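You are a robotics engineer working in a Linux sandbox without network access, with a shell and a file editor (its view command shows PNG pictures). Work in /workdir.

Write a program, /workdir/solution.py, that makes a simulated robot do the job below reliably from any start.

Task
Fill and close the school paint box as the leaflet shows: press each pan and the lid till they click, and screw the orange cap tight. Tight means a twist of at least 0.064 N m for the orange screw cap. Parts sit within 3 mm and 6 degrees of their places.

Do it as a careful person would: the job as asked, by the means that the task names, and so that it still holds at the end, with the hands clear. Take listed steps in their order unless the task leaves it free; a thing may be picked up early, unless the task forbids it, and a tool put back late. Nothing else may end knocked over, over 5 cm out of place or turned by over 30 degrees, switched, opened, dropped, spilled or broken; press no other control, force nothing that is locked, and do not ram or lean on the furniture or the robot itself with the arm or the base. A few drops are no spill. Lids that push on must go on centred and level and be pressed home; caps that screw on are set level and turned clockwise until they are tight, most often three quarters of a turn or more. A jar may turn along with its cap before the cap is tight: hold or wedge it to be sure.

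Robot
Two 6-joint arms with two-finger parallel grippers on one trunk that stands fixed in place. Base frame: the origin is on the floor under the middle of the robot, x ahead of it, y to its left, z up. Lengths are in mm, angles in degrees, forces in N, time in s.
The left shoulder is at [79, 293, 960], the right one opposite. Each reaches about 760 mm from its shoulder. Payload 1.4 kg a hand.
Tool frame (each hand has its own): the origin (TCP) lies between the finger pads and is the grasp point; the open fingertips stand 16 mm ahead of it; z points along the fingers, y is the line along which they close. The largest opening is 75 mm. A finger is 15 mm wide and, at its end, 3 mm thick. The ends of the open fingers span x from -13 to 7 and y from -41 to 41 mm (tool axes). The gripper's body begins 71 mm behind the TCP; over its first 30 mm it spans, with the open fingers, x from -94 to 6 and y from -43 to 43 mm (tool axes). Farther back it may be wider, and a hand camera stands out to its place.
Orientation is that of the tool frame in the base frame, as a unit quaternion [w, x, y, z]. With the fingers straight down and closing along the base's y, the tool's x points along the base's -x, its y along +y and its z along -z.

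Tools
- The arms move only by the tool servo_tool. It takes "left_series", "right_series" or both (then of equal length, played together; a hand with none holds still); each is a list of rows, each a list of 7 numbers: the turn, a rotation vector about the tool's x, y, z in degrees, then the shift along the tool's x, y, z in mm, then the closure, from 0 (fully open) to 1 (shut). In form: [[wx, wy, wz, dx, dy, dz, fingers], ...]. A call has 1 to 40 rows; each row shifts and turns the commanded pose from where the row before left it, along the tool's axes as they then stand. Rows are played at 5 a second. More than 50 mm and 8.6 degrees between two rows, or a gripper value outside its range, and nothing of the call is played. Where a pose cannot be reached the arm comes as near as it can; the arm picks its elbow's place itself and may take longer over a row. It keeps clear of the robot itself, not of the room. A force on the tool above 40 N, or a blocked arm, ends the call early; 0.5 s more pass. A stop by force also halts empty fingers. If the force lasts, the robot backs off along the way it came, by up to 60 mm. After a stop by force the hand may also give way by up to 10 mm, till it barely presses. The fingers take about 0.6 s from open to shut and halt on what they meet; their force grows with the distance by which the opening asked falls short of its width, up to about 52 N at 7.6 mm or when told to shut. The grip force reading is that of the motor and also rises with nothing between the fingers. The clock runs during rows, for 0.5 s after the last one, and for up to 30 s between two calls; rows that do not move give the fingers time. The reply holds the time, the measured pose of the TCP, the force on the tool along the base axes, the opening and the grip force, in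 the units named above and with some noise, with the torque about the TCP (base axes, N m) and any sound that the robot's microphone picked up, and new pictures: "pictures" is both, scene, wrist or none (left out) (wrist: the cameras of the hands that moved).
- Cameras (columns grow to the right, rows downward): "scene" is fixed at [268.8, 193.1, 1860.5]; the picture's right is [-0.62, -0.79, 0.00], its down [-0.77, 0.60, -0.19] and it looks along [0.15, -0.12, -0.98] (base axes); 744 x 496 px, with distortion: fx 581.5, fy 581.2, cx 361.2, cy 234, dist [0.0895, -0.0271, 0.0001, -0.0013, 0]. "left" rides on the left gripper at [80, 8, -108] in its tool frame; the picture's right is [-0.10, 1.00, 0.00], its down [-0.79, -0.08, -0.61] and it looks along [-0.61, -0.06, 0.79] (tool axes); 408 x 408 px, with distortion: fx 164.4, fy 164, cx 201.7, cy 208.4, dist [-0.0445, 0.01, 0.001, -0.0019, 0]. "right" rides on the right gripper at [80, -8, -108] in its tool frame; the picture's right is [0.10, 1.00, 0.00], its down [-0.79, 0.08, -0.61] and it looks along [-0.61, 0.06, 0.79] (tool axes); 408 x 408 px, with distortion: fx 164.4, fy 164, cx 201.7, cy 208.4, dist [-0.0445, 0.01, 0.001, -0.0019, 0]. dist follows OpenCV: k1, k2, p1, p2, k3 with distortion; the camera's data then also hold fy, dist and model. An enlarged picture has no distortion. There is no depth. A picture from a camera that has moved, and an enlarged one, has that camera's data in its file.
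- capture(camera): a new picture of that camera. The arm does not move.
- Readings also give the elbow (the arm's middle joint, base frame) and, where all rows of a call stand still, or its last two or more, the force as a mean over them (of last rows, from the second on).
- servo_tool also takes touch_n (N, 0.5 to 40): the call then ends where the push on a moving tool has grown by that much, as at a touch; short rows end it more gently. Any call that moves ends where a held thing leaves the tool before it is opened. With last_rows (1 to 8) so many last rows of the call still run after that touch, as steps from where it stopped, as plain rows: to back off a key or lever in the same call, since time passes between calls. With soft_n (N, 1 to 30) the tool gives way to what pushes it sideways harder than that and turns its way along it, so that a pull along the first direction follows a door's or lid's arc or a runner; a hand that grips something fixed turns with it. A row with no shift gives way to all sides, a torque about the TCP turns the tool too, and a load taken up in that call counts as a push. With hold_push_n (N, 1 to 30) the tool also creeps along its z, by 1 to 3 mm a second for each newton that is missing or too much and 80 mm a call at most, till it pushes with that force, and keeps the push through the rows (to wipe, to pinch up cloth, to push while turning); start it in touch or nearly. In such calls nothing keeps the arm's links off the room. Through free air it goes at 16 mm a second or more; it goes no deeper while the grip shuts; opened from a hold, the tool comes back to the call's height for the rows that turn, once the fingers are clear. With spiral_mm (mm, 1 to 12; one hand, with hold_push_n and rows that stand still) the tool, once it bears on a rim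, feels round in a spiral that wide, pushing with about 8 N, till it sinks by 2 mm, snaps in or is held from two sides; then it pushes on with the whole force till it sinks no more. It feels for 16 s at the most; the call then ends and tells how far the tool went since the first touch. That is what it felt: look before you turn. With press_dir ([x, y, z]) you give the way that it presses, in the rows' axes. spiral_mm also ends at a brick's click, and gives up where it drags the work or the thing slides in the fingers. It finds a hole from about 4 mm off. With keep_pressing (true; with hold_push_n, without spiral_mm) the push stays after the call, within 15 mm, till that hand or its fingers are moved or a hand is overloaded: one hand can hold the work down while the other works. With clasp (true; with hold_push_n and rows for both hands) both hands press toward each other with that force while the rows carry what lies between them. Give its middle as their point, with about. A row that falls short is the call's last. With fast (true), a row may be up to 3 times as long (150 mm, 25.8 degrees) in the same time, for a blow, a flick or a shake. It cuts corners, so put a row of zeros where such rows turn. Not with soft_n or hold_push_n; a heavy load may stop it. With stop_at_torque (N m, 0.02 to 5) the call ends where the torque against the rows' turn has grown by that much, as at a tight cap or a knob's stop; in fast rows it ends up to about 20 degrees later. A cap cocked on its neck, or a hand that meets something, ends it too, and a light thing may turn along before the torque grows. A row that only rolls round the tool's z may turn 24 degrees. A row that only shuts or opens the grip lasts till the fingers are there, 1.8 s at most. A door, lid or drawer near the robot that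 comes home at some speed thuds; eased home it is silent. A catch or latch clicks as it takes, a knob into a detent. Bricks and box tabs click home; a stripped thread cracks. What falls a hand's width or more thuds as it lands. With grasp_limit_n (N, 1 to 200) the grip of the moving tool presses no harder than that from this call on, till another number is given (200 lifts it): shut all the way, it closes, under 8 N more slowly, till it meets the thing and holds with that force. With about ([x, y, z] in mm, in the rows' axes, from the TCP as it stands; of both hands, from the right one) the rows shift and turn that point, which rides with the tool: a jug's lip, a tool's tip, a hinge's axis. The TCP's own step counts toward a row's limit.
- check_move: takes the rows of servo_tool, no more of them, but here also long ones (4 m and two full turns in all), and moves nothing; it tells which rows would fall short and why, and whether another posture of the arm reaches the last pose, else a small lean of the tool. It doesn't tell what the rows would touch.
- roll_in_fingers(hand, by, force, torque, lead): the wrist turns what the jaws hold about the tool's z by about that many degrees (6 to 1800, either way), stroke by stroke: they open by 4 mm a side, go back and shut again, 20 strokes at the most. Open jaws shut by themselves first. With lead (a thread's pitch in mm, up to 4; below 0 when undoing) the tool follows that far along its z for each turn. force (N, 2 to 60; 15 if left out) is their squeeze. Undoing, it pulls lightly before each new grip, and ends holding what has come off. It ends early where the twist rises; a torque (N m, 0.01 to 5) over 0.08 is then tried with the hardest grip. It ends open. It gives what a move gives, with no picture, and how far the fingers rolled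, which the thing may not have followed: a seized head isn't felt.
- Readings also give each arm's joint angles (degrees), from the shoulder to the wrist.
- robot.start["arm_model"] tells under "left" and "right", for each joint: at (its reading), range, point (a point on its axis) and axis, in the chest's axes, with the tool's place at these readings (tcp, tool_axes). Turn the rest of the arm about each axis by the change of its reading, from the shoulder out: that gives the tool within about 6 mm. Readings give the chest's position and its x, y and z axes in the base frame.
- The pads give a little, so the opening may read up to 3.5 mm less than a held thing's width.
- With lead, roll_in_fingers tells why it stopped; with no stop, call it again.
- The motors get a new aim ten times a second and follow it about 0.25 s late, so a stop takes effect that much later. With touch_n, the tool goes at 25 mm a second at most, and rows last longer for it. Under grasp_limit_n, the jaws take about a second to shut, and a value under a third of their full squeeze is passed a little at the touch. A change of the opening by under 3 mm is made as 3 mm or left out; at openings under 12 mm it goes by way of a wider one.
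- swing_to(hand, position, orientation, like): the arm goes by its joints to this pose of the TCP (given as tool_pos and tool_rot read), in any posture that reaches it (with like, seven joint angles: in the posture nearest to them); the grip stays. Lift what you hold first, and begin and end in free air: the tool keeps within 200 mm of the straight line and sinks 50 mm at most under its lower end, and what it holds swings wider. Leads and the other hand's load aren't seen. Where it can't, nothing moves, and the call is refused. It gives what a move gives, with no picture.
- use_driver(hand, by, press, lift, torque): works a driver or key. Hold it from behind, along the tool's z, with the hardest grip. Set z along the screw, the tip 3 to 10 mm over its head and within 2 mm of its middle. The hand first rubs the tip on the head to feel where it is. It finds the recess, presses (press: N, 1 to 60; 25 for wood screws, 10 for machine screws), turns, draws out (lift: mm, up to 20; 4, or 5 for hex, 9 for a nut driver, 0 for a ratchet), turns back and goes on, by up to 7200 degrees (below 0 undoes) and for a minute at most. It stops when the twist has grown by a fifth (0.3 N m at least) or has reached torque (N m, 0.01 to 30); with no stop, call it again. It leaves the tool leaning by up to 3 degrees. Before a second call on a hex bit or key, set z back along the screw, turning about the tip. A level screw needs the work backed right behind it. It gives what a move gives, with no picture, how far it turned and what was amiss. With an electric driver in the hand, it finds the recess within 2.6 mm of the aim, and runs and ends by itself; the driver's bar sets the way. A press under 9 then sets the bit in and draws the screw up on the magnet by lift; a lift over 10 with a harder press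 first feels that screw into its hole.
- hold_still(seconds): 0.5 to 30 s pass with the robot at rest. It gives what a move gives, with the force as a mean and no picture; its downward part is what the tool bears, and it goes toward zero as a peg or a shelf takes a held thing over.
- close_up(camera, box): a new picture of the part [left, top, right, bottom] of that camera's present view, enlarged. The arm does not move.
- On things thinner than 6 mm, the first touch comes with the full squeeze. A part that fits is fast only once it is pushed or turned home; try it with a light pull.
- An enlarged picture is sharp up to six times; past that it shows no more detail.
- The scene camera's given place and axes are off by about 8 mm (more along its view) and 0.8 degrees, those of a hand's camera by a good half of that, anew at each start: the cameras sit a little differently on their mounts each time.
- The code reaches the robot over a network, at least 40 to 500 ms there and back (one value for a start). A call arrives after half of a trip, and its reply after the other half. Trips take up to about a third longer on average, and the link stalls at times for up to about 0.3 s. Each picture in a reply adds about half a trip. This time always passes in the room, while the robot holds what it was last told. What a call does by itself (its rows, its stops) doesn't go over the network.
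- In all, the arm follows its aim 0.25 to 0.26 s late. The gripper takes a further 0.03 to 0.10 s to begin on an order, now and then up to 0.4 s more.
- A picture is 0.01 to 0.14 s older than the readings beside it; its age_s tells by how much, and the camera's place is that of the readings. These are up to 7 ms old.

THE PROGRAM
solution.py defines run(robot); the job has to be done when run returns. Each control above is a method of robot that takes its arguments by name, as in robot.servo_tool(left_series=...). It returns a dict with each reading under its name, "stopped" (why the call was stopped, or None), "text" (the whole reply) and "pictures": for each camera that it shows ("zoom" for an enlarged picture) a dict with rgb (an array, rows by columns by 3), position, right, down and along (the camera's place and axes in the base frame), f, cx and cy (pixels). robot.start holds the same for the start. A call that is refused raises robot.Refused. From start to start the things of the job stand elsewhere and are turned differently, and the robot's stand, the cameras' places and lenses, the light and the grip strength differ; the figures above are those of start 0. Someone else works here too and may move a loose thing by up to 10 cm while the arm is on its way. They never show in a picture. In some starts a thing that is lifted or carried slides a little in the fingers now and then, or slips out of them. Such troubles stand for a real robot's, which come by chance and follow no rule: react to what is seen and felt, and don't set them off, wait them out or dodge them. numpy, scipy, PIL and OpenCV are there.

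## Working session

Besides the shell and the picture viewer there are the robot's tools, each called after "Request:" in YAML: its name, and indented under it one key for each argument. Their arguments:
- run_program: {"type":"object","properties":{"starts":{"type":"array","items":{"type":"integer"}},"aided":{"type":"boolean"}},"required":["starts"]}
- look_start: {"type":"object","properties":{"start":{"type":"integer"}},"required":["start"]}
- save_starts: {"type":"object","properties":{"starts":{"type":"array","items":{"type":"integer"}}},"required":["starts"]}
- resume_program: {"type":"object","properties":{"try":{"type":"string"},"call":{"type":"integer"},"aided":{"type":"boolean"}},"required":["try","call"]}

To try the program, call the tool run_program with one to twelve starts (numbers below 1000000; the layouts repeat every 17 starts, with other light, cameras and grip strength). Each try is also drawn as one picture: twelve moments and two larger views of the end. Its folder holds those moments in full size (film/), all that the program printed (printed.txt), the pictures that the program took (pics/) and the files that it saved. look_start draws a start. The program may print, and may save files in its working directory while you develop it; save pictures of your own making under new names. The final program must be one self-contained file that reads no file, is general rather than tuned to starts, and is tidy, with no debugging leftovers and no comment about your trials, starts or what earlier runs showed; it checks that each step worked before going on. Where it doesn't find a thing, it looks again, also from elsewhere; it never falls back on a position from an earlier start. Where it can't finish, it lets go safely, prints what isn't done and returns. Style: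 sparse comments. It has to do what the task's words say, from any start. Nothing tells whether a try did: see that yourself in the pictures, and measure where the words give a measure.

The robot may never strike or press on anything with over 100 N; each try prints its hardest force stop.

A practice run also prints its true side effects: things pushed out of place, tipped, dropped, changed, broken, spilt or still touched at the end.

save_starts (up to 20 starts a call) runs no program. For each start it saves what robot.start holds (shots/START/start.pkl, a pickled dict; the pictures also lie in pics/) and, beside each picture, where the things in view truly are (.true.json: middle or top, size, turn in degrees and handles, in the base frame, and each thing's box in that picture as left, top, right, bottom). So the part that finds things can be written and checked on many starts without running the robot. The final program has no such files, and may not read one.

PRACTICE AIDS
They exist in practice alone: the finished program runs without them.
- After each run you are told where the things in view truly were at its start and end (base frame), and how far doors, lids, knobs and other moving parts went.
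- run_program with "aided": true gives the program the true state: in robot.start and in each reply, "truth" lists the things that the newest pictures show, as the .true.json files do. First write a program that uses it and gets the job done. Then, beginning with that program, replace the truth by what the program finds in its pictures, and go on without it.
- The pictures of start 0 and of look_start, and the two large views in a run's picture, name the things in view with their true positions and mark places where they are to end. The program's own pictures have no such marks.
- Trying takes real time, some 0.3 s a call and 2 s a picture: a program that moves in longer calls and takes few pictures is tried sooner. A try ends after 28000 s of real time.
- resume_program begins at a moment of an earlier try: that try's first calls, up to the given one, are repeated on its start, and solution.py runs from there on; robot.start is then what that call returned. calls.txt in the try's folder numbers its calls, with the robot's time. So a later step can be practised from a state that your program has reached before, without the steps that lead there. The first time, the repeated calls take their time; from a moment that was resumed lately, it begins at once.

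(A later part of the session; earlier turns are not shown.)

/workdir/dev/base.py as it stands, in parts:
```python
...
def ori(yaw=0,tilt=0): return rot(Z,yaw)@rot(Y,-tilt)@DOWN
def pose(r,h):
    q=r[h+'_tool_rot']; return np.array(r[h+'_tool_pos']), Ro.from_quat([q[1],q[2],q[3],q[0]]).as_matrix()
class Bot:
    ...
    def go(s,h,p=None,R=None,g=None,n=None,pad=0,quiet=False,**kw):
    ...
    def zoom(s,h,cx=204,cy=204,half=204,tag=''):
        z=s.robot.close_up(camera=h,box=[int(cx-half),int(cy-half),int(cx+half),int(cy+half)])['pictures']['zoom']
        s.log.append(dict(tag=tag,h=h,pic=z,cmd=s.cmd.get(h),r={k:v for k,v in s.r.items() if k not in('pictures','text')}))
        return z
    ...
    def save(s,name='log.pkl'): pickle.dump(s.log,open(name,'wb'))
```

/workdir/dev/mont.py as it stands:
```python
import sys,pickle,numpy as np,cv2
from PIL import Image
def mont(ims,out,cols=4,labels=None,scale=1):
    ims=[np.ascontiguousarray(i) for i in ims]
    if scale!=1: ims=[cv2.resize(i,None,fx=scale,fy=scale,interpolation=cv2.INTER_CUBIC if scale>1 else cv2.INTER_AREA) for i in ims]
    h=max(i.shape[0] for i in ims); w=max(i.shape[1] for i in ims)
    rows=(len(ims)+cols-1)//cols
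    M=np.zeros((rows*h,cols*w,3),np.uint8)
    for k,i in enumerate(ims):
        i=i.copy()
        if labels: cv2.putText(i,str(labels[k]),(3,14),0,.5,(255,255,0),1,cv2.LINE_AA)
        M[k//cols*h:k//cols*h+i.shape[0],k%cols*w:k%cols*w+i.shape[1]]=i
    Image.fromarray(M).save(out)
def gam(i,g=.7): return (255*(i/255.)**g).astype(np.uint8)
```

View /tmp/a.png

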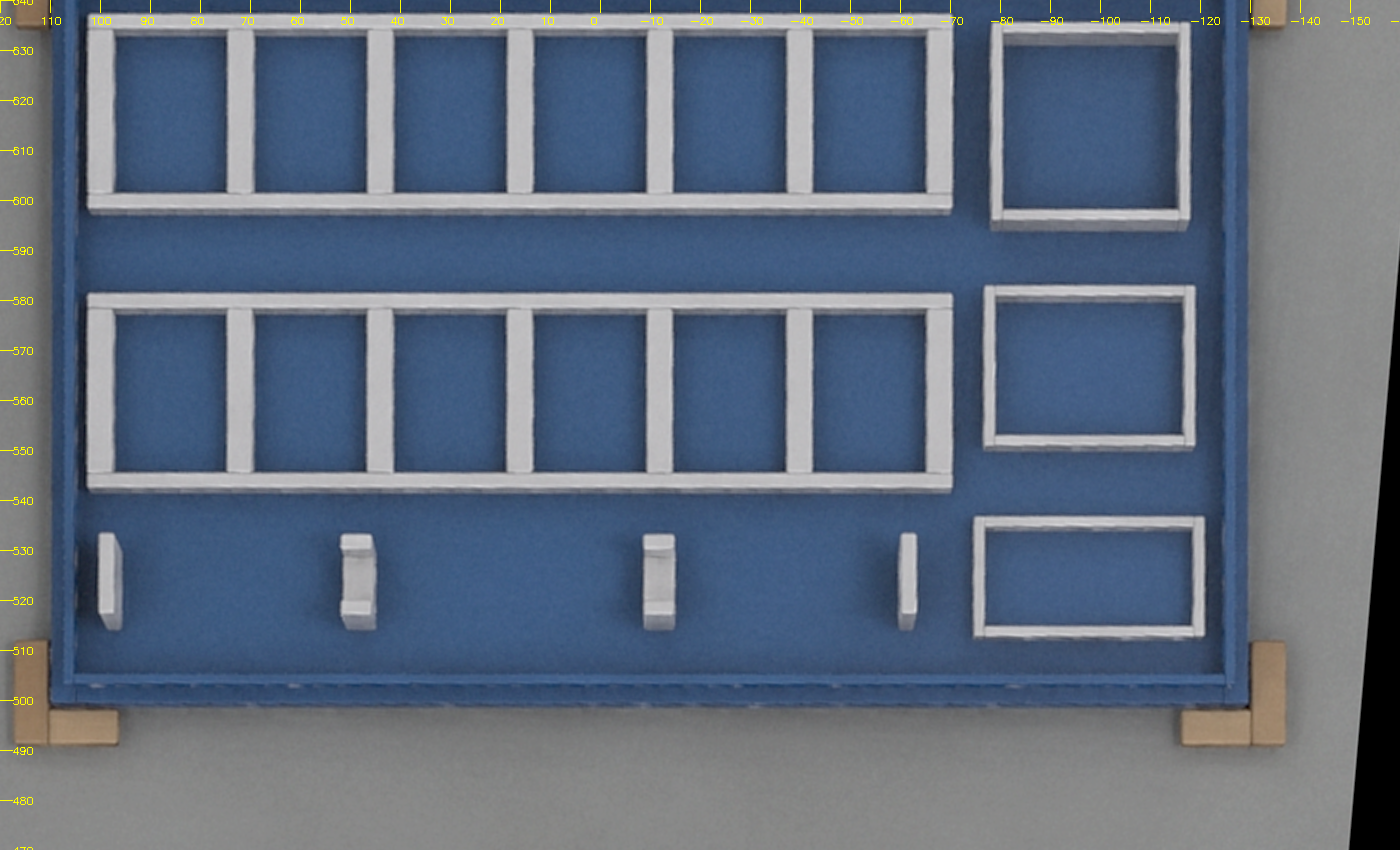

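View /tmp/b.png

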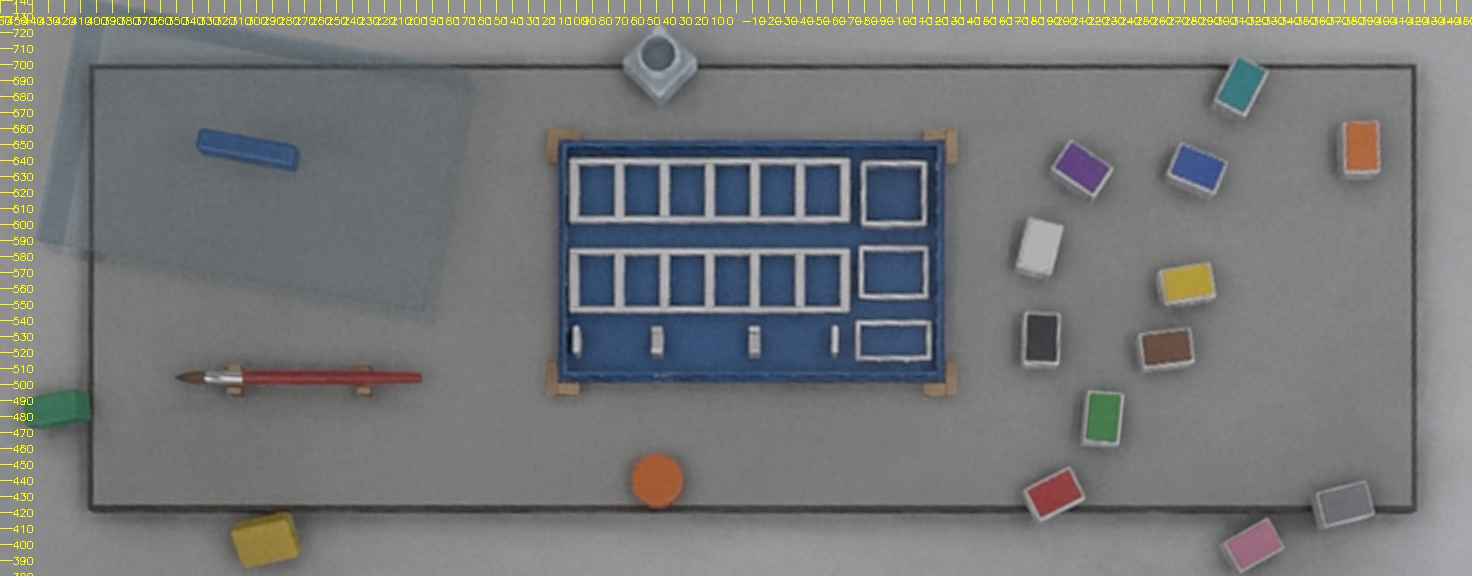

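```bash
cd /workdir; cat > dev/ba.py <<'E'
import sys,pickle; sys.path.insert(0,'dev')
from mont import *
from scipy.spatial.transform import Rotation as Ro
from scipy.optimize import least_squares
np.set_printoptions(precision=2,suppress=True,linewidth=200)
par=dict(xb=42,xf=-14,y0=96,sw=22.8,sl=32.8,wt=3,h=10,floor=4,
 xw=40,yw=-88,ww=35,hw=12,xd=-9,dw=37.4,dl=27.4,hd=10,xe=-51,ew=41.4,el=19.4,he=10,ft=2.4,
 xs=-51,ys0=108.5,ys1=-51.5,st=3,sx=16,hs=18,yc0=58.5,yc1=-1.5,ct=6,cx=16,cg=10,hc=17,hc0=10)
def walls(p):
    W=[];f=p['floor']
    for x in (p['xb'],p['xf']):
        ya=p['y0']+14+(28-p['sw'])/2; yb=p['y0']-154-(28-p['sw'])/2
        for s in (-1,1):
            a=x+s*p['sl']/2; b=a+s*p['wt']; W.append([min(a,b),yb,f,max(a,b),ya,p['h']])
        for k in range(7):
            y=p['y0']+14-28*k; t=(28-p['sw'])/2
            W.append([x-p['sl']/2,y-t,f,x+p['sl']/2,y+t,p['h']])
    for x,l,w,h in ((p['xw'],p['ww'],p['ww'],p['hw']),(p['xd'],p['dl'],p['dw'],p['hd']),(p['xe'],p['el'],p['ew'],p['he'])):
        y=p['yw'];t=p['ft']
        W+=[[x-l/2-t,y-w/2-t,f,x-l/2,y+w/2+t,h],[x+l/2,y-w/2-t,f,x+l/2+t,y+w/2+t,h],[x-l/2,y-w/2-t,f,x+l/2,y-w/2,h],[x-l/2,y+w/2,f,x+l/2,y+w/2+t,h]]
    for y in (p['ys0'],p['ys1']): W.append([p['xs']-p['sx']/2,y-p['st']/2,f,p['xs']+p['sx']/2,y+p['st']/2,p['hs']])
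    for y in (p['yc0'],p['yc1']):
        x=p['xs'];t=p['ct']/2
        W+=[[x-p['cx']/2,y-t,f,x-p['cg']/2,y+t,p['hc']],[x+p['cg']/2,y-t,f,x+p['cx']/2,y+t,p['hc']],[x-p['cg']/2,y-t,f,x+p['cg']/2,y+t,p['hc0']]]
    return np.array(W,float)
def samples(W,step=4):
    idx=[];U=[];T=[];N1=[];N2=[];E=np.eye(3)
    for i,w in enumerate(W):
        for a in range(3):
            L=w[3+a]-w[a]; n=int(L/step)
            b,c=(a+1)%3,(a+2)%3
            for sb in (0,1):
                for sc in (0,1):
                    for k in range(n):
                        u=np.zeros(3);u[a]=(k+.5)/n;u[b]=sb;u[c]=sc
                        idx.append(i);U.append(u);T.append(E[a]);N1.append(E[b]*(2*sb-1));N2.append(E[c]*(2*sc-1))
    return [np.array(v) for v in (idx,U,T,N1,N2)]
def pts(W,idx,U): return W[idx,:3]+U*(W[idx,3:]-W[idx,:3])
def hits(C,P,W,tmax):
    d=P-C; inv=1/np.where(abs(d)<1e-9,1e-9,d)
    a=(W[None,:,:3]-C)*inv[:,None]; b=(W[None,:,3:]-C)*inv[:,None]
    t0=np.minimum(a,b).max(2); t1=np.maximum(a,b).min(2)
    return ((t0<t1)&(t0<tmax)).any(1)
RIM=np.array([[-73,-118,0,-71,118,12],[71,-118,0,73,118,12],[-73,-118,0,73,-116,12],[-73,116,0,73,118,12.]])
W0=walls(par); idx,U,T,N1,N2=samples(W0)
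def proj(pic,A,C,P):
    v=(P-C)@A.T; return v[:,:2]/v[:,2:]*pic['f']+[pic['cx'],pic['cy']],v[:,2]
def chan(pic):
    if 'ch' not in pic:
        im=cv2.GaussianBlur(pic['rgb'].astype('f4'),(0,0),1.0)
        pic['ch']=im[...,0]; pic['dark']=cv2.dilate(((im.max(2)<55)&(im[...,2]-im[...,0]<14)).astype('u1'),np.ones((7,7)))
    return pic['ch']
def match(pic,A,C,p,L):
    W=walls(p); P=pts(W,idx,U); v=C-P; v/=np.linalg.norm(v,axis=1)[:,None]
    a=(N1*v).sum(1);b=(N2*v).sum(1)
    k=np.where(a*b<0)[0]
    out=np.cross(T[k],v[k]); out/=np.linalg.norm(out,axis=1)[:,None]; out*=np.sign((out*(N1+N2)[k]).sum(1))[:,None]
    ok=~hits(C,P[k]+out*1.2,W,9)&~hits(C,P[k]+out*.2,W,9)&~hits(C,P[k]+out*1,RIM,1)&~hits(C,P[k]-out*1,RIM,1)
    k=k[ok];out=out[ok]
    u,z=proj(pic,A,C,P[k]); t=proj(pic,A,C,P[k]+T[k]*.5)[0]-u; tl=np.linalg.norm(t,axis=1); t/=tl[:,None]
    n=np.c_[-t[:,1],t[:,0]]; n*=np.sign(((proj(pic,A,C,P[k]+out)[0]-u)*n).sum(1))[:,None]
    H,Wd=pic['rgb'].shape[:2]; ch=chan(pic)
    ok=(u>L+2).all(1)&(u[:,0]<Wd-L-2)&(u[:,1]<H-L-2)&(z>20)
    k,u,n,t,tl=k[ok],u[ok],n[ok],t[ok],tl[ok]
    ok=pic['dark'][u[:,1].astype(int),u[:,0].astype(int)]==0
    k,u,n,t,tl=k[ok],u[ok],n[ok],t[ok],tl[ok]
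    s=np.arange(-L-1,L+1.1,.5)
    g=0
    for o in (-2,0,2):
        q=(u+t*tl[:,None]*o)[:,None]+s[None,:,None]*n[:,None]
        g=g+cv2.remap(ch,q[...,0].astype('f4'),q[...,1].astype('f4'),cv2.INTER_CUBIC)/3
    g=g[:,:-2]-g[:,2:]; s=s[1:-1]
    j=(g*np.exp(-.5*(s/L)**2))[:,1:-1].argmax(1)+1; r=np.arange(len(j))
    y0,y1,y2=g[r,j-1],g[r,j],g[r,j+1]
    d=s[j]+.5*np.clip(.5*(y0-y2)/np.minimum(y0-2*y1+y2,-1e-6),-1,1)
    ok=y1>2.5
    return k[ok],(u+n*d[:,None])[ok],n[ok],y1[ok]
def refine(pic,A,C,p,Ls=(12,8,5,3,3)):
    for L in Ls:
        k,q,n,w=match(pic,A,C,p,L); P=pts(walls(p),idx[k],U[k])
        def res(x): return ((proj(pic,Ro.from_rotvec(x[:3]).as_matrix()@A,C+x[3:6],P)[0]-q)*n).sum(1)
        o=least_squares(res,np.zeros(6),loss='cauchy',f_scale=L/6,x_scale=[.005]*3+[1]*3); x=o.x
        A=Ro.from_rotvec(x[:3]).as_matrix()@A; C=C+x[3:6]
    return A,C,(abs(o.fun)<1).sum(),len(k)
def coarse(pic,A,C,p):
    W=walls(p); P=np.c_[(W[:,:2]+W[:,3:5])/2,W[:,5]]
    P=pts(W,idx,U); P=P[(U[:,2]==1)]
    im=pic['rgb'].astype('f4'); blue=(im[...,2]>1.35*im[...,0]).astype('f4')
    near=cv2.morphologyEx(blue,cv2.MORPH_CLOSE,np.ones((25,25)))
    F=cv2.GaussianBlur(near-blue,(0,0),1.5); best=[]
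    c0=np.zeros(3)
    for yaw in np.arange(-6,6.1,1):
      for sc in np.arange(.9,1.11,.02):
        Q=Ro.from_rotvec([0,0,np.radians(yaw)]).as_matrix()
        A1=A@Q.T; C1=Q@C*sc
        u=proj(pic,A1,C1,P)[0]; M=np.zeros((F.shape[0]+120,F.shape[1]+120),'f4')
        u=np.round(u+60).astype(int); ok=(u>=0).all(1)&(u[:,0]<M.shape[1])&(u[:,1]<M.shape[0]); M[u[ok,1],u[ok,0]]=1
        r=cv2.matchTemplate(M,F-F.mean(),cv2.TM_CCORR); _,mx,_,loc=cv2.minMaxLoc(r)
        best.append((mx,A1,C1,60-np.array(loc)))
    mx,A1,C1,d=max(best,key=lambda b:b[0])
    u=proj(pic,A1,C1,P)[0]+d
    Kk=np.array([[pic['f'],0,pic['cx']],[0,pic['f'],pic['cy']],[0,0,1]])
    ok,rv,tv=cv2.solvePnP(P,u,Kk,None,cv2.Rodrigues(A1)[0],(-A1@C1).reshape(3,1),True)
    A2=cv2.Rodrigues(rv)[0]; return A2,-A2.T@tv.ravel()
def axes(pic):
    A=np.array([pic['right'],pic['down'],pic['along']]); u,_,v=np.linalg.svd(A); return u@v
def draw(pic,A,C,p):
    im=cv2.resize(gam(pic['rgb']),None,fx=2,fy=2,interpolation=cv2.INTER_CUBIC)
    k,q,n,w=match(pic,A,C,p,3)
    for u in proj(pic,A,C,pts(walls(p),idx[k],U[k]))[0]: cv2.circle(im,tuple(((u*2+.5)*16).astype(int)),16,(255,0,0),-1,cv2.LINE_AA,4)
    return im
if __name__=='__main__':
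    L=pickle.load(open('runs/004_start5/log.pkl','rb'))
    O=np.array([425.5,90,752])
    views=[]
    for i,l in enumerate(L):
        pic=l['pic']
        if l['tag'].startswith('full'): continue
        A0,C0=axes(pic),pic['position']-O
        if l['tag'].startswith('box'):
            A,C=coarse(pic,A0,C0,par)
        else:
            A=A0@dA; C=C0+dC
            if l['tag']=='step' and L[i-1]['tag']!='step': A,C=coarse(pic,A0,C0,par)
        A,C,n,m=refine(pic,A,C,par)
        if not l['tag'].startswith('part'): dA=A0.T@A; dC=C-C0
        print(i,l['tag'],n,m,C-C0,np.degrees(Ro.from_matrix(A.T@A0).as_rotvec()))
        views.append([i,pic,A,C,n,m])
    pickle.dump(views,open('/tmp/views.pkl','wb'))
E
time python3 dev/ba.py
```

```text
1 box0 356 616 [13.64 12.57  8.45] [-1.92  3.78 -3.08]
2 part0 138 348 [19.48  9.08 12.37] [-0.87  5.18 -3.7 ]
3 part0 289 528 [ 2.65 12.45  3.23] [-1.86  0.9  -3.13]
4 part0 161 376 [15.8  10.68  8.93] [-1.57  4.3  -2.96]
6 box1 513 702 [13.86  8.34  4.19] [-1.85  3.28 -2.7 ]
7 part1 176 291 [5.06 5.74 5.57] [-1.2   1.21 -2.53]
8 part1 235 427 [19.08  9.06  5.7 ] [-2.1   4.6  -2.65]
9 part1 205 350 [17.57 11.47  5.72] [-2.69  4.22 -2.66]
11 box2 363 586 [0.49 9.61 3.87] [ 0.29  1.31 -3.29]
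12 part2 109 247 [-1.2  10.29  8.56] [ 0.45  1.78 -3.43]
13 part2 216 394 [-0.09 11.03  2.73] [ 0.04  0.96 -3.59]
14 part2 159 274 [-0.36  8.18  3.99] [ 0.49  1.16 -3.09]
16 box3 340 549 [5.19 8.37 2.42] [-1.03  1.02 -3.3 ]
17 part3 146 244 [6.32 9.78 5.07] [-1.13  1.66 -3.32]
18 part3 224 386 [4.96 6.84 3.68] [-0.67  1.17 -3.04]
19 part3 173 272 [8.44 8.96 5.03] [-1.19  2.23 -3.41]
21 box4 312 465 [7.86 3.76 0.04] [-0.8   1.29 -2.92]
22 part4 143 234 [ 8.64  4.83 -1.59] [-1.34  1.49 -2.99]
23 part4 170 282 [25.53  2.06  0.07] [-0.43  7.01 -2.81]
24 part4 110 179 [28.62  3.53 -0.15] [-0.85  7.98 -2.86]
26 box5 381 586 [-3.4   6.07  5.22] [-0.49  1.06 -3.04]
27 part5 163 282 [-1.38  7.83  6.78] [-1.05  1.75 -3.17]
28 part5 204 407 [-1.04  7.45  7.61] [-0.89  1.97 -3.26]
29 part5 161 260 [-4.18  5.51  7.8 ] [-0.81  1.12 -2.84]
31 box6 379 626 [-4.44  3.14  5.66] [-0.43  1.25 -2.87]
32 part6 112 210 [18.82  7.    9.48] [-1.8   8.59 -2.86]
33 part6 240 404 [-1.45  3.4   7.2 ] [-0.57  2.23 -2.97]
34 part6 170 318 [-2.68  2.14  4.55] [-0.05  1.58 -2.69]
36 box7 390 499 [2.73 8.39 4.19] [-0.14  1.24 -2.69]
37 part7 181 303 [2.47 9.23 4.91] [-0.34  1.28 -2.89]
38 part7 183 304 [1.98 9.41 4.7 ] [-0.36  1.16 -2.94]
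39 part7 96 177 [1.97 8.92 3.98] [-0.3   0.98 -2.75]
41 box8 271 388 [1.34 9.11 5.57] [-0.99  1.19 -3.27]
42 part8 77 130 [ 7.24 18.76 32.46] [-0.56  6.72 -2.98]
43 part8 145 265 [0.73 9.86 5.4 ] [-1.09  1.02 -3.45]
44 part8 157 265 [0.38 8.46 5.47] [-0.87  0.97 -3.2 ]
46 box9 241 383 [-1.06  9.28  3.66] [ 1.51  1.39 -3.1 ]
47 part9 71 153 [ 0.51 22.21 11.68] [-0.66  3.98 -5.18]
48 part9 158 327 [-1.45  9.8   3.77] [ 1.41  1.33 -3.24]
49 part9 82 154 [-5.9   2.26 13.77] [ 1.85  3.15 -2.53]
51 box10 452 635 [2.2  8.18 3.14] [-1.13  0.74 -2.82]
52 part10 141 248 [17.31  2.19  3.92] [ 0.72  5.86 -2.92]
53 part10 135 251 [19.66  8.41  5.2 ] [-1.37  6.55 -2.83]
54 part10 117 215 [0.87 9.17 5.69] [-1.73  0.57 -2.94]
56 box11 348 499 [2.3  8.91 3.93] [-1.71  0.67 -2.7 ]
57 part11 114 165 [3.97 8.9  4.93] [-1.71  1.43 -2.45]
58 part11 128 235 [25.96  5.26  9.06] [-0.66  8.36 -2.66]
59 part11 132 236 [29.62  9.13  7.94] [-2.01  9.52 -2.62]
60 step 254 575 [11.73 11.44  9.05] [-1.36  4.   -3.22]
61 step 253 610 [11.   10.86  7.34] [-1.11  3.61 -3.16]
62 step 276 606 [11.25 11.12  8.3 ] [-1.34  3.83 -3.31]
63 step 282 617 [11.52 11.45  8.47] [-1.37  3.87 -3.29]
64 step 292 657 [10.8  10.44  8.41] [-1.19  3.81 -3.28]
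65 step 288 626 [11.43 11.27  8.78] [-1.36  3.87 -3.35]
66 step 265 609 [11.33 11.41  8.97] [-1.38  3.95 -3.28]
67 step 258 596 [11.31 11.04  8.99] [-1.27  3.93 -3.22]
68 step 257 570 [11.65 14.42  8.48] [-2.04  3.96 -3.49]
69 step 274 624 [11.52 11.57  8.52] [-1.35  3.93 -3.21]
70 step 273 613 [11.35 11.82  7.72] [-1.36  3.73 -3.23]
71 step 269 595 [11.91 11.84  8.26] [-1.34  3.93 -3.18]
72 step 277 621 [11.54 11.35  8.14] [-1.23  3.84 -3.18]
73 step 347 562 [1.25 9.36 2.56] [-0.85  0.75 -3.1 ]
74 step 269 591 [10.95 11.01  8.21] [-1.3   3.79 -3.28]
75 step 326 555 [1.34 8.44 4.03] [-0.74  1.07 -3.14]
76 step 241 570 [10.01  9.84  7.31] [-1.16  3.61 -3.39]
77 step 277 600 [10.63 10.63  8.4 ] [-1.36  3.85 -3.44]
78 step 276 595 [10.62 11.35  8.01] [-1.5   3.77 -3.47]
79 step 281 560 [6.17 5.55 4.36] [ 0.25  2.5  -3.47]
80 step 272 599 [10.93 11.13  8.48] [-1.35  3.84 -3.33]
81 step 280 630 [10.97 11.12  8.13] [-1.29  3.78 -3.3 ]
82 step 265 579 [11.61 12.41  8.41] [-1.49  3.8  -3.28]
83 step 264 594 [11.65 11.48  8.47] [-1.27  3.85 -3.18]
84 step 298 597 [6.53 5.82 4.3 ] [ 0.39  2.4  -3.2 ]
85 step 261 567 [11.65 12.08  8.77] [-1.43  3.85 -3.21]
86 step 286 624 [11.5  11.27  8.07] [-1.27  3.75 -3.19]
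87 step 283 567 [6.96 6.21 4.52] [ 0.23  2.52 -3.34]
88 step 272 585 [11.25 11.72  8.43] [-1.32  3.77 -3.21]
89 step 269 599 [11.49 11.29  8.82] [-1.24  3.88 -3.15]
90 step 282 609 [10.9  11.96  8.26] [-1.33  3.69 -3.23]
real	0m22.552s
user	0m20.052s
sys	0m2.503s
```

```bash
cd /workdir; cat > dev/ba2.py <<'E'
from ba import *
from scipy.sparse import lil_matrix
L=pickle.load(open('runs/004_start5/log.pkl','rb'))
O=np.array([425.5,90,752]); views=[]
old={v[0]:v for v in pickle.load(open('/tmp/views.pkl','rb'))}
good=[11,16,21,26,31,36,41,46,51,56]
for g in good:
    pic=L[g]['pic']; A0,C0=axes(pic),pic['position']-O; _,_,A,C,_,_=old[g]
    dA=A0.T@A; dC=C-C0
    for i in range(g,g+4):
        pic=L[i]['pic']; A,C,n,m=refine(pic,axes(pic)@dA,pic['position']-O+dC,par,(5,4,3))
        if m>150: views.append([pic,A,C])
A2,C2=pickle.load(open('/tmp/cam3.pkl','rb'))
pic=pickle.load(open('runs/005_start3/log.pkl','rb'))[0]['pic']
A,C,n,m=refine(pic,A2,C2-[575.8,-10.2,752],par,(5,3,3)); print(n,m,C-C2); views.append([pic,A,C])
free=[k for k in par if k not in('xb','y0','h')]
p=dict(par)
for it in range(5):
    M=[match(v[0],v[1],v[2],p,4 if it<3 else 3) for v in views]
    nv=len(views); nf=len(free)
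    def res(x):
        q=dict(p); 
        for k,d in zip(free,x): q[k]+=d
        W=walls(q); out=[]
        for j,(v,m) in enumerate(zip(views,M)):
            y=x[nf+1+6*j:nf+7+6*j]
            out.append(((proj(v[0],Ro.from_rotvec(y[:3]/200).as_matrix()@v[1],v[2]+y[3:],pts(W,idx[m[0]],U[m[0]]))[0]-m[1])*m[2]).sum(1)+x[nf])
        return np.concatenate(out+[x[:nf]*.3])
    N=sum(len(m[0]) for m in M); S=lil_matrix((N+nf,nf+1+6*nv)); S[:,:nf+1]=1; a=0
    for j,m in enumerate(M): S[a:a+len(m[0]),nf+1+6*j:nf+7+6*j]=1; a+=len(m[0])
    o=least_squares(res,np.zeros(nf+1+6*nv),jac_sparsity=S,loss='cauchy',f_scale=.5,max_nfev=25,x_scale='jac'); x=o.x
    for k,d in zip(free,x): p[k]+=d
    for j,v in enumerate(views):
        y=x[nf+1+6*j:nf+7+6*j]; v[1]=Ro.from_rotvec(y[:3]/200).as_matrix()@v[1]; v[2]=v[2]+y[3:]
    print(it,'bias',x[nf],np.median(abs(o.fun)),(abs(o.fun)<1).mean(),{k:round(float(v),2) for k,v in p.items()})
pickle.dump((p,views),open('/tmp/ba.pkl','wb'))
mont([draw(*views[i],p) for i in (1,9,22,29)],'/tmp/a.png',2)
E
time python3 dev/ba2.py
```

```text
548 782 [-566.04   18.55 -749.81]
0 bias -0.30468299793479725 0.248286626267821 0.8197078700675823 {'xb': 42.0, 'xf': -13.84, 'y0': 96.0, 'sw': 22.88, 'sl': 32.94, 'wt': 3.0, 'h': 10.0, 'floor': 5.18, 'xw': 39.02, 'yw': -88.14, 'ww': 35.12, 'hw': 12.97, 'xd': -8.81, 'dw': 37.79, 'dl': 27.67, 'hd': 9.97, 'xe': -50.89, 'ew': 41.86, 'el': 19.83, 'he': 9.17, 'ft': 2.24, 'xs': -52.56, 'ys0': 107.84, 'ys1': -51.56, 'st': 3.24, 'sx': 15.75, 'hs': 19.31, 'yc0': 58.14, 'yc1': -1.83, 'ct': 6.24, 'cx': 15.79, 'cg': 9.7, 'hc': 18.59, 'hc0': 12.89}
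1 bias -0.23839187035335896 0.24849129093078354 0.799182422074604 {'xb': 42.0, 'xf': -13.79, 'y0': 96.0, 'sw': 22.91, 'sl': 32.97, 'wt': 2.97, 'h': 10.0, 'floor': 5.28, 'xw': 38.95, 'yw': -88.13, 'ww': 35.22, 'hw': 13.15, 'xd': -8.77, 'dw': 37.94, 'dl': 27.78, 'hd': 10.04, 'xe': -50.85, 'ew': 41.99, 'el': 19.96, 'he': 9.25, 'ft': 2.12, 'xs': -52.81, 'ys0': 107.61, 'ys1': -51.54, 'st': 3.15, 'sx': 15.69, 'hs': 19.82, 'yc0': 58.07, 'yc1': -1.89, 'ct': 6.15, 'cx': 15.89, 'cg': 10.18, 'hc': 19.35, 'hc0': 13.18}
2 bias -0.20546295470821052 0.2409301387068835 0.799490538573508 {'xb': 42.0, 'xf': -13.78, 'y0': 96.0, 'sw': 22.94, 'sl': 32.98, 'wt': 2.94, 'h': 10.0, 'floor': 5.29, 'xw': 38.94, 'yw': -88.14, 'ww': 35.29, 'hw': 13.22, 'xd': -8.76, 'dw': 38.02, 'dl': 27.83, 'hd': 10.08, 'xe': -50.84, 'ew': 42.07, 'el': 20.02, 'he': 9.29, 'ft': 2.06, 'xs': -52.79, 'ys0': 107.58, 'ys1': -51.52, 'st': 3.09, 'sx': 15.7, 'hs': 19.99, 'yc0': 58.06, 'yc1': -1.88, 'ct': 6.11, 'cx': 15.89, 'cg': 10.33, 'hc': 19.35, 'hc0': 13.19}
3 bias -0.14812642171357385 0.219749716951677 0.8304495764859191 {'xb': 42.0, 'xf': -13.76, 'y0': 96.0, 'sw': 22.97, 'sl': 32.96, 'wt': 2.94, 'h': 10.0, 'floor': 5.31, 'xw': 38.96, 'yw': -88.14, 'ww': 35.31, 'hw': 13.24, 'xd': -8.74, 'dw': 38.07, 'dl': 27.87, 'hd': 10.11, 'xe': -50.81, 'ew': 42.12, 'el': 20.04, 'he': 9.31, 'ft': 2.02, 'xs': -52.76, 'ys0': 107.57, 'ys1': -51.52, 'st': 3.04, 'sx': 15.71, 'hs': 20.02, 'yc0': 58.06, 'yc1': -1.89, 'ct': 6.07, 'cx': 15.87, 'cg': 10.34, 'hc': 19.37, 'hc0': 13.23}
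4 bias -0.1338640435650334 0.21530623953473932 0.8351544974310732 {'xb': 42.0, 'xf': -13.75, 'y0': 96.0, 'sw': 22.98, 'sl': 32.95, 'wt': 2.94, 'h': 10.0, 'floor': 5.32, 'xw': 38.96, 'yw': -88.14, 'ww': 35.32, 'hw': 13.25, 'xd': -8.73, 'dw': 38.09, 'dl': 27.88, 'hd': 10.12, 'xe': -50.8, 'ew': 42.14, 'el': 20.05, 'he': 9.32, 'ft': 2.01, 'xs': -52.75, 'ys0': 107.56, 'ys1': -51.52, 'st': 3.02, 'sx': 15.71, 'hs': 20.05, 'yc0': 58.06, 'yc1': -1.89, 'ct': 6.06, 'cx': 15.86, 'cg': 10.34, 'hc': 19.38, 'hc0': 13.26}
real	0m25.364s
user	0m37.323s
sys	0m0.531s
```

View /tmp/a.png

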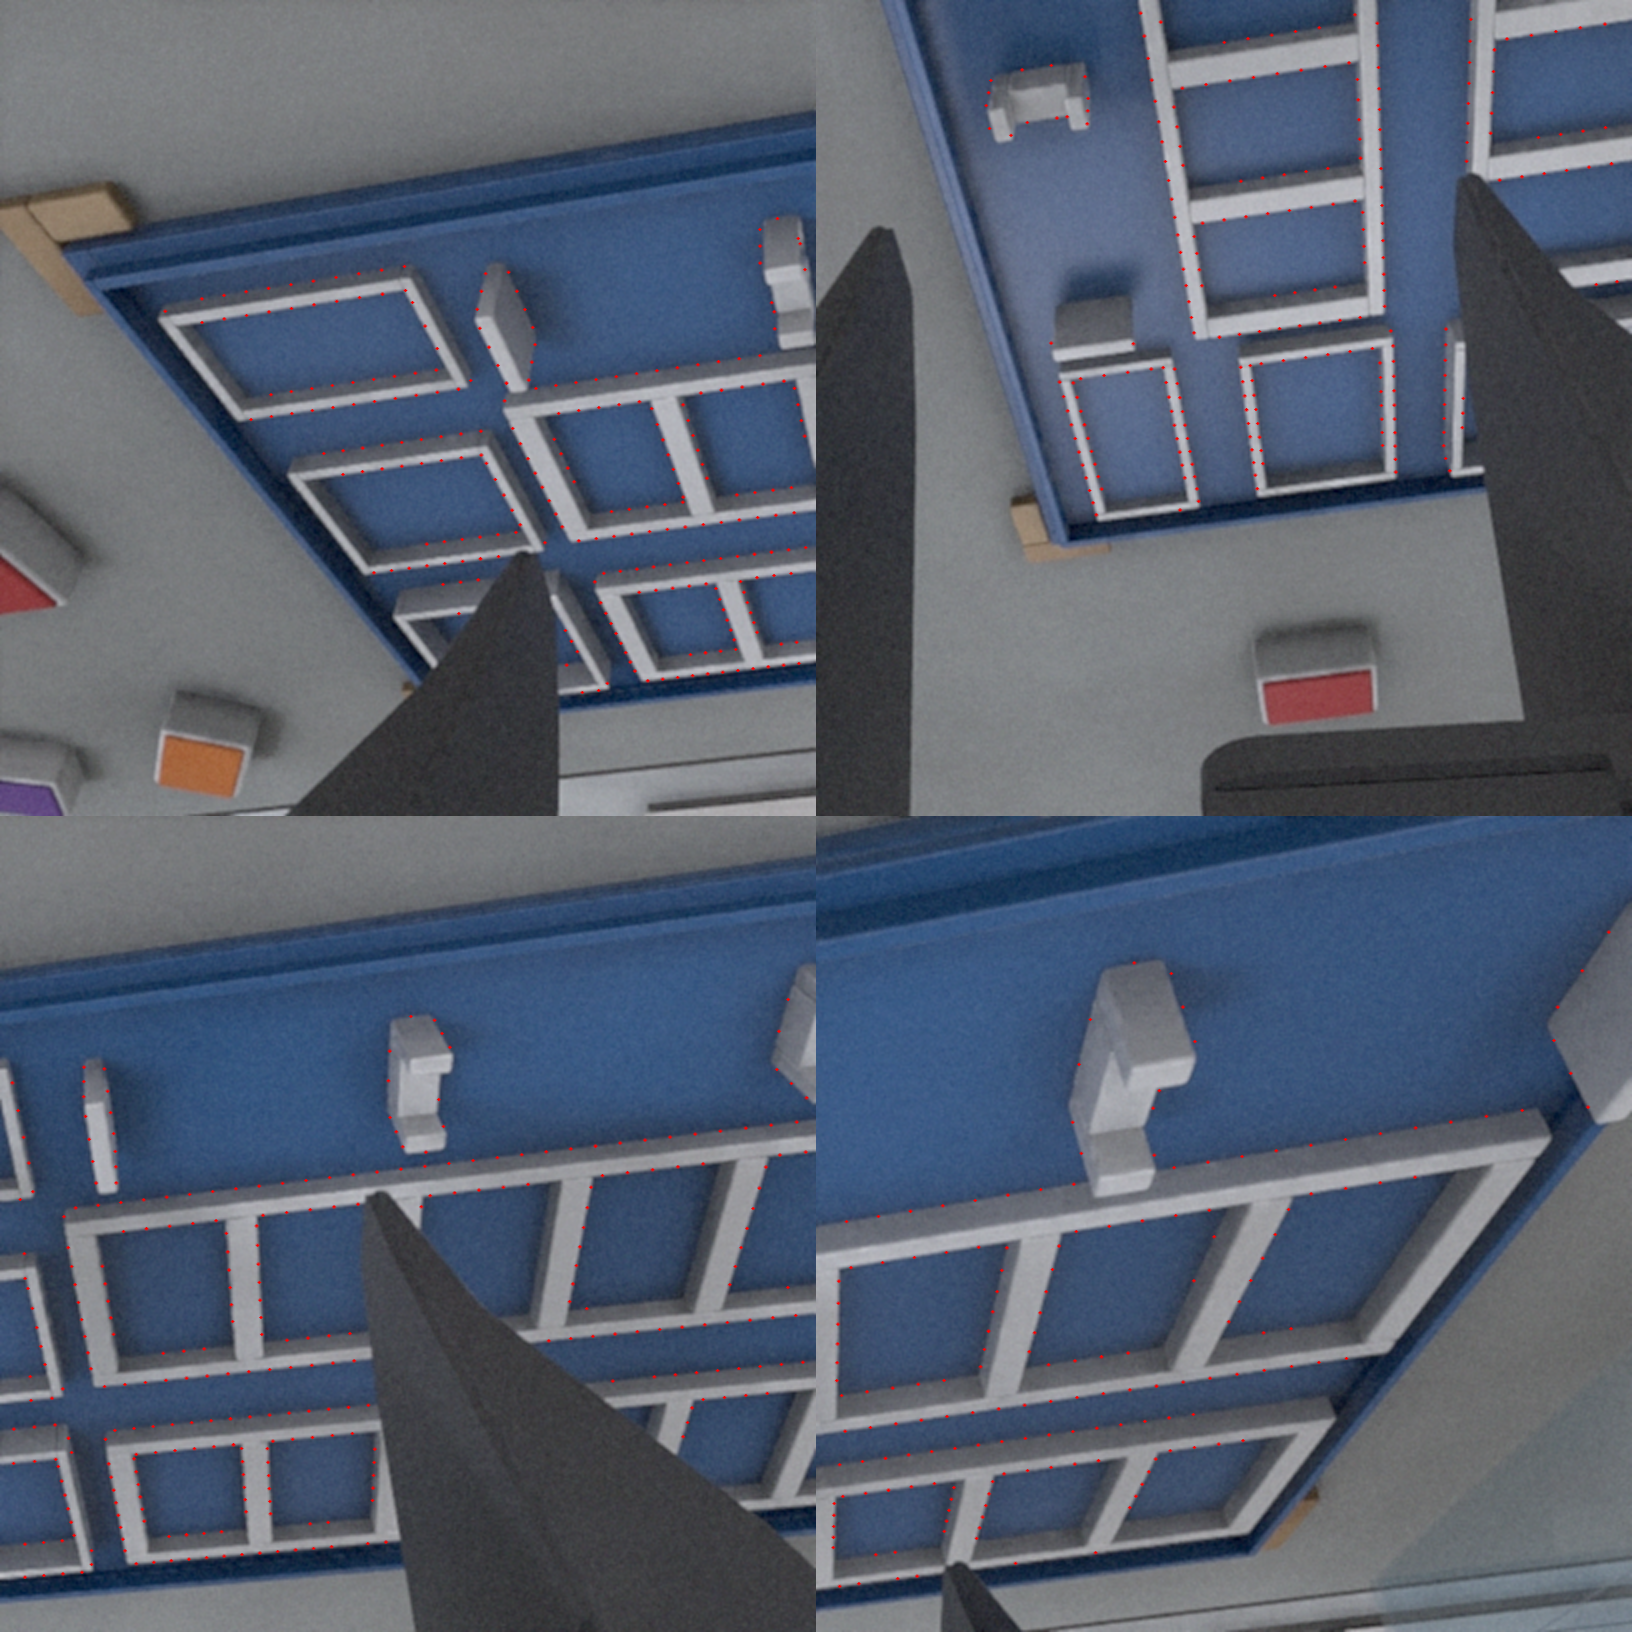

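```bash
cd /workdir; cat >> dev/base.py <<'E'
def scene_at(b,P,half,tag=''):
    c=b.robot.start['pictures']['scene']
    A=np.array([c['right'],c['down'],c['along']])
    v=A@(np.array(P)-c['position']); x=v[:2]/v[2]; x=x*(1+c['dist'][0]*(x@x)); u=x*c['f']+[c['cx'],c['cy']]
    hw=half*c['f']/v[2]
    u=np.clip(u,[hw*1.5,hw],[744-hw*1.5,496-hw])
    z=b.robot.close_up(camera='scene',box=[int(u[0]-hw*1.5),int(u[1]-hw),int(u[0]+hw*1.5),int(u[1]+hw)])['pictures']['zoom']
    b.log.append(dict(tag=tag,pic=z,r={k:v for k,v in b.r.items() if k not in('pictures','text')}))
E
cat > dev/e4.py <<'E'
def run(robot):
    b=Bot(robot)
    b.go('right',[250,-480,930],ori(0,0),quiet=True)
    P=np.array([400,330,900.])
    for yaw,g in ((0,0),(0,1),(90,0),(90,.65),(90,1),(45,.65),(-45,.65),(-80,.65)):
        b.go('left',P,ori(yaw+12,0),g=g,pad=3)
        scene_at(b,P+[0,0,60],110,f'{yaw} {g}')
        scene_at(b,P+[0,0,5],35,f'{yaw} {g}')
        b.zoom('left',204,230,70,tag='own')
    for tilt in (0,30):
        P=np.array([420,200,800.]); R=ori(0,tilt)
        b.go('left',P+[0,0,80],R,g=1)
        b.go('left',P,R,pad=2)
        for z in (780,772,768,765,762,759,756,753,750,747,744,741,738,750,762,775):
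            r=b.go('left',[420,200,z],R,pad=2)
            print('   ',r['left_joint angles'])
            b.zoom('left',140,204,110,tag=f'press{tilt} {z}')
            if r['stopped']: 
                print(r['text']); b.go('left',b.cmd['left'][0]+[0,0,30]); b.cmd['left']=pose(b.r,'left'); break
    b.save()
E
cat dev/base.py dev/e4.py > solution.py
```

```text
(no output)
```

Request:
run_program:
  starts: [15]

```text
start 15: the program ran to its end; ended at 60 s after 82 calls; force stops 1, the hardest at 42 N; side effects: none; picture: runs/006_start15/film.png
truly, at the start (base frame, mm): paint brush middle [351.0, 270.0, 764.0], turned -90.0 degrees; yellow dabber middle [292.0, 376.0, 761.0], turned -177.0 degrees; green eraser middle [273.0, 166.0, 759.0], turned 13.0 degrees; square water well middle [272.0, 107.0, 764.0], turned 38.0 degrees; white paint pan middle [260.0, -408.0, 755.0], turned 72.0 degrees; yellow paint pan middle [363.0, -329.0, 759.0], turned -36.0 degrees; orange paint pan middle [521.0, -237.0, 759.0], turned 8.0 degrees; red paint pan middle [362.0, -273.0, 759.0], turned 171.0 degrees; pink paint pan middle [491.0, -424.0, 759.0], turned -113.0 degrees; purple paint pan middle [344.0, -396.0, 759.0], turned -18.0 degrees; blue paint pan middle [474.0, -252.0, 759.0], turned 79.0 degrees; teal paint pan middle [530.0, -319.0, 759.0], turned 28.0 degrees; green paint pan middle [278.0, -274.0, 759.0], turned 97.0 degrees; brown paint pan middle [454.0, -187.0, 759.0], turned 53.0 degrees; grey paint pan middle [455.0, -369.0, 759.0], turned -30.0 degrees; black paint pan middle [254.0, -349.0, 747.0], turned -11.0 degrees
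truly, at the end (base frame, mm): paint brush middle [351.0, 270.0, 764.0], turned -90.0 degrees; yellow dabber middle [292.0, 376.0, 761.0], turned -177.0 degrees; green eraser middle [273.0, 166.0, 759.0], turned 13.0 degrees; square water well middle [272.0, 107.0, 764.0], turned 38.0 degrees; white paint pan middle [261.0, -408.0, 755.0], turned 74.0 degrees; yellow paint pan middle [363.0, -329.0, 759.0], turned -36.0 degrees; orange paint pan middle [521.0, -237.0, 759.0], turned 8.0 degrees; red paint pan middle [362.0, -273.0, 759.0], turned 170.0 degrees; pink paint pan middle [491.0, -424.0, 759.0], turned -114.0 degrees; purple paint pan middle [344.0, -396.0, 759.0], turned -18.0 degrees; blue paint pan middle [474.0, -252.0, 759.0], turned 79.0 degrees; teal paint pan middle [530.0, -319.0, 759.0], turned 28.0 degrees; green paint pan middle [278.0, -274.0, 759.0], turned 97.0 degrees; brown paint pan middle [454.0, -187.0, 759.0], turned 53.0 degrees; grey paint pan middle [455.0, -369.0, 759.0], turned -30.0 degrees; black paint pan middle [254.0, -349.0, 747.0], turned -11.0 degrees
0. 780.] err [ 1.   0.5 22.5] [ 0.1 -0.3  0.1] F [-8.3, 2.4, 20.8] [0.01, 0.22, 0.03] w 0.0 38.7  t 53.0 
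    [17.6, 20.4, 0.0, 127.1, 3.4, 99.0, 15.4]
l n 1 cmd [420. 200. 772.] err [ 1.1  0.4 30. ] [ 0.3 -0.4  0.2] F [-12.0, 2.4, 27.4] [-0.01, 0.23, 0.02] w 0.0 38.5  t 54.3 
    [17.8, 20.5, 0.0, 127.1, 3.2, 99.3, 15.4]
l n 1 cmd [420. 200. 768.] err [ 0.4  0.6 32.5] [ 0.4 -0.3  0.1] F [-14.2, 3.2, 29.9] [0.03, 0.21, 0.02] w 0.0 38.7  t 55.5 
    [17.8, 20.8, 0.0, 127.2, 3.0, 99.3, 15.4]
l n 1 cmd [420. 200. 765.] err [-0.1  0.8 33.4] [ 0.6 -0.1  0.1] F [-14.4, 2.7, 31.3] [0.01, 0.2, 0.01] w 0.0 39.1  t 56.8 
    [17.8, 21.1, 0.0, 127.3, 2.8, 99.3, 15.4]
l n 1 cmd [420. 200. 762.] err [ 0.1  1.  36.1] [ 0.6 -0.3  0. ] F [-15.1, 2.8, 33.2] [0.02, 0.18, 0.05] w 0.0 39.0  t 58.1 
    [17.8, 21.2, 0.0, 127.3, 2.7, 99.3, 15.2]
l n 1 cmd [420. 200. 759.] err [-0.5  1.5 45.6] [ 1.  -0.  -0.1] F [0.1, 0.5, 3.0] [0.06, 0.08, -0.01] w 0.0 0.0 stopped in row 2 (left hand): the force on the tool passed its limit at 42 N (the readings are from after the stop); the commanded pose is now the measured one t 59.1 ['stops so far: 1, the hardest at 42 N', 'stopped in row 2 (left hand): the force on the tool passed its limit at 42 N (the readings are from after the stop); the commanded pose is now the measured one']
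    [17.9, 20.1, 0.0, 126.7, 4.6, 99.6, 15.1]
time: 59.1
left_tool_pos: [419.5, 201.5, 804.6]
left_tool_rot: [0.259, 0.003, 0.966, 0.008]
left_wrist_force: [0.1, 0.5, 3.0]
left_moment: [0.06, 0.08, -0.01]
left_gripper_width: 0.0
left_gripper_force: 0.0
left_joint angles: [17.9, 20.1, 0.0, 126.7, 4.6, 99.6, 15.1]
left_elbow: [166.0, 265.9, 1207.8]
right_tool_pos: [249.3, -479.8, 930.2]
right_tool_rot: [-0.002, 0.001, 1.0, -0.003]
right_wrist_force: [0.3, -0.3, -0.6]
right_moment: [0.0, -0.04, -0.04]
right_gripper_width: 75.0
right_gripper_force: 0.1
right_joint angles: [-37.4, 6.0, 0.0, 109.7, 64.3, 90.4, -37.3]
right_elbow: [98.0, -329.2, 1223.0]
left joints allow a turn about the tool's z of: [140.0, -100.0]
chest position: [0.1, -0.0, 959.9]
chest axes: [[1.0, 0.0, 0.0], [0.0, 1.0, 0.0], [0.0, 0.0, 1.0]]
stops so far: 1, the hardest at 42 N
stopped in row 2 (left hand): the force on the tool passed its limit at 42 N (the readings are from after the stop); the commanded pose is now the measured one
l n 1 cmd [420. 200. 789.] err [-1.1  1.4 35.9] [ 1.1  0.2 -0.1] F [-1.4, 1.1, -1.6] [0.01, -0.07, -0.04] w 0.0 0.0  t 59.9 ['stops so far: 1, the hardest at 42 N']
```

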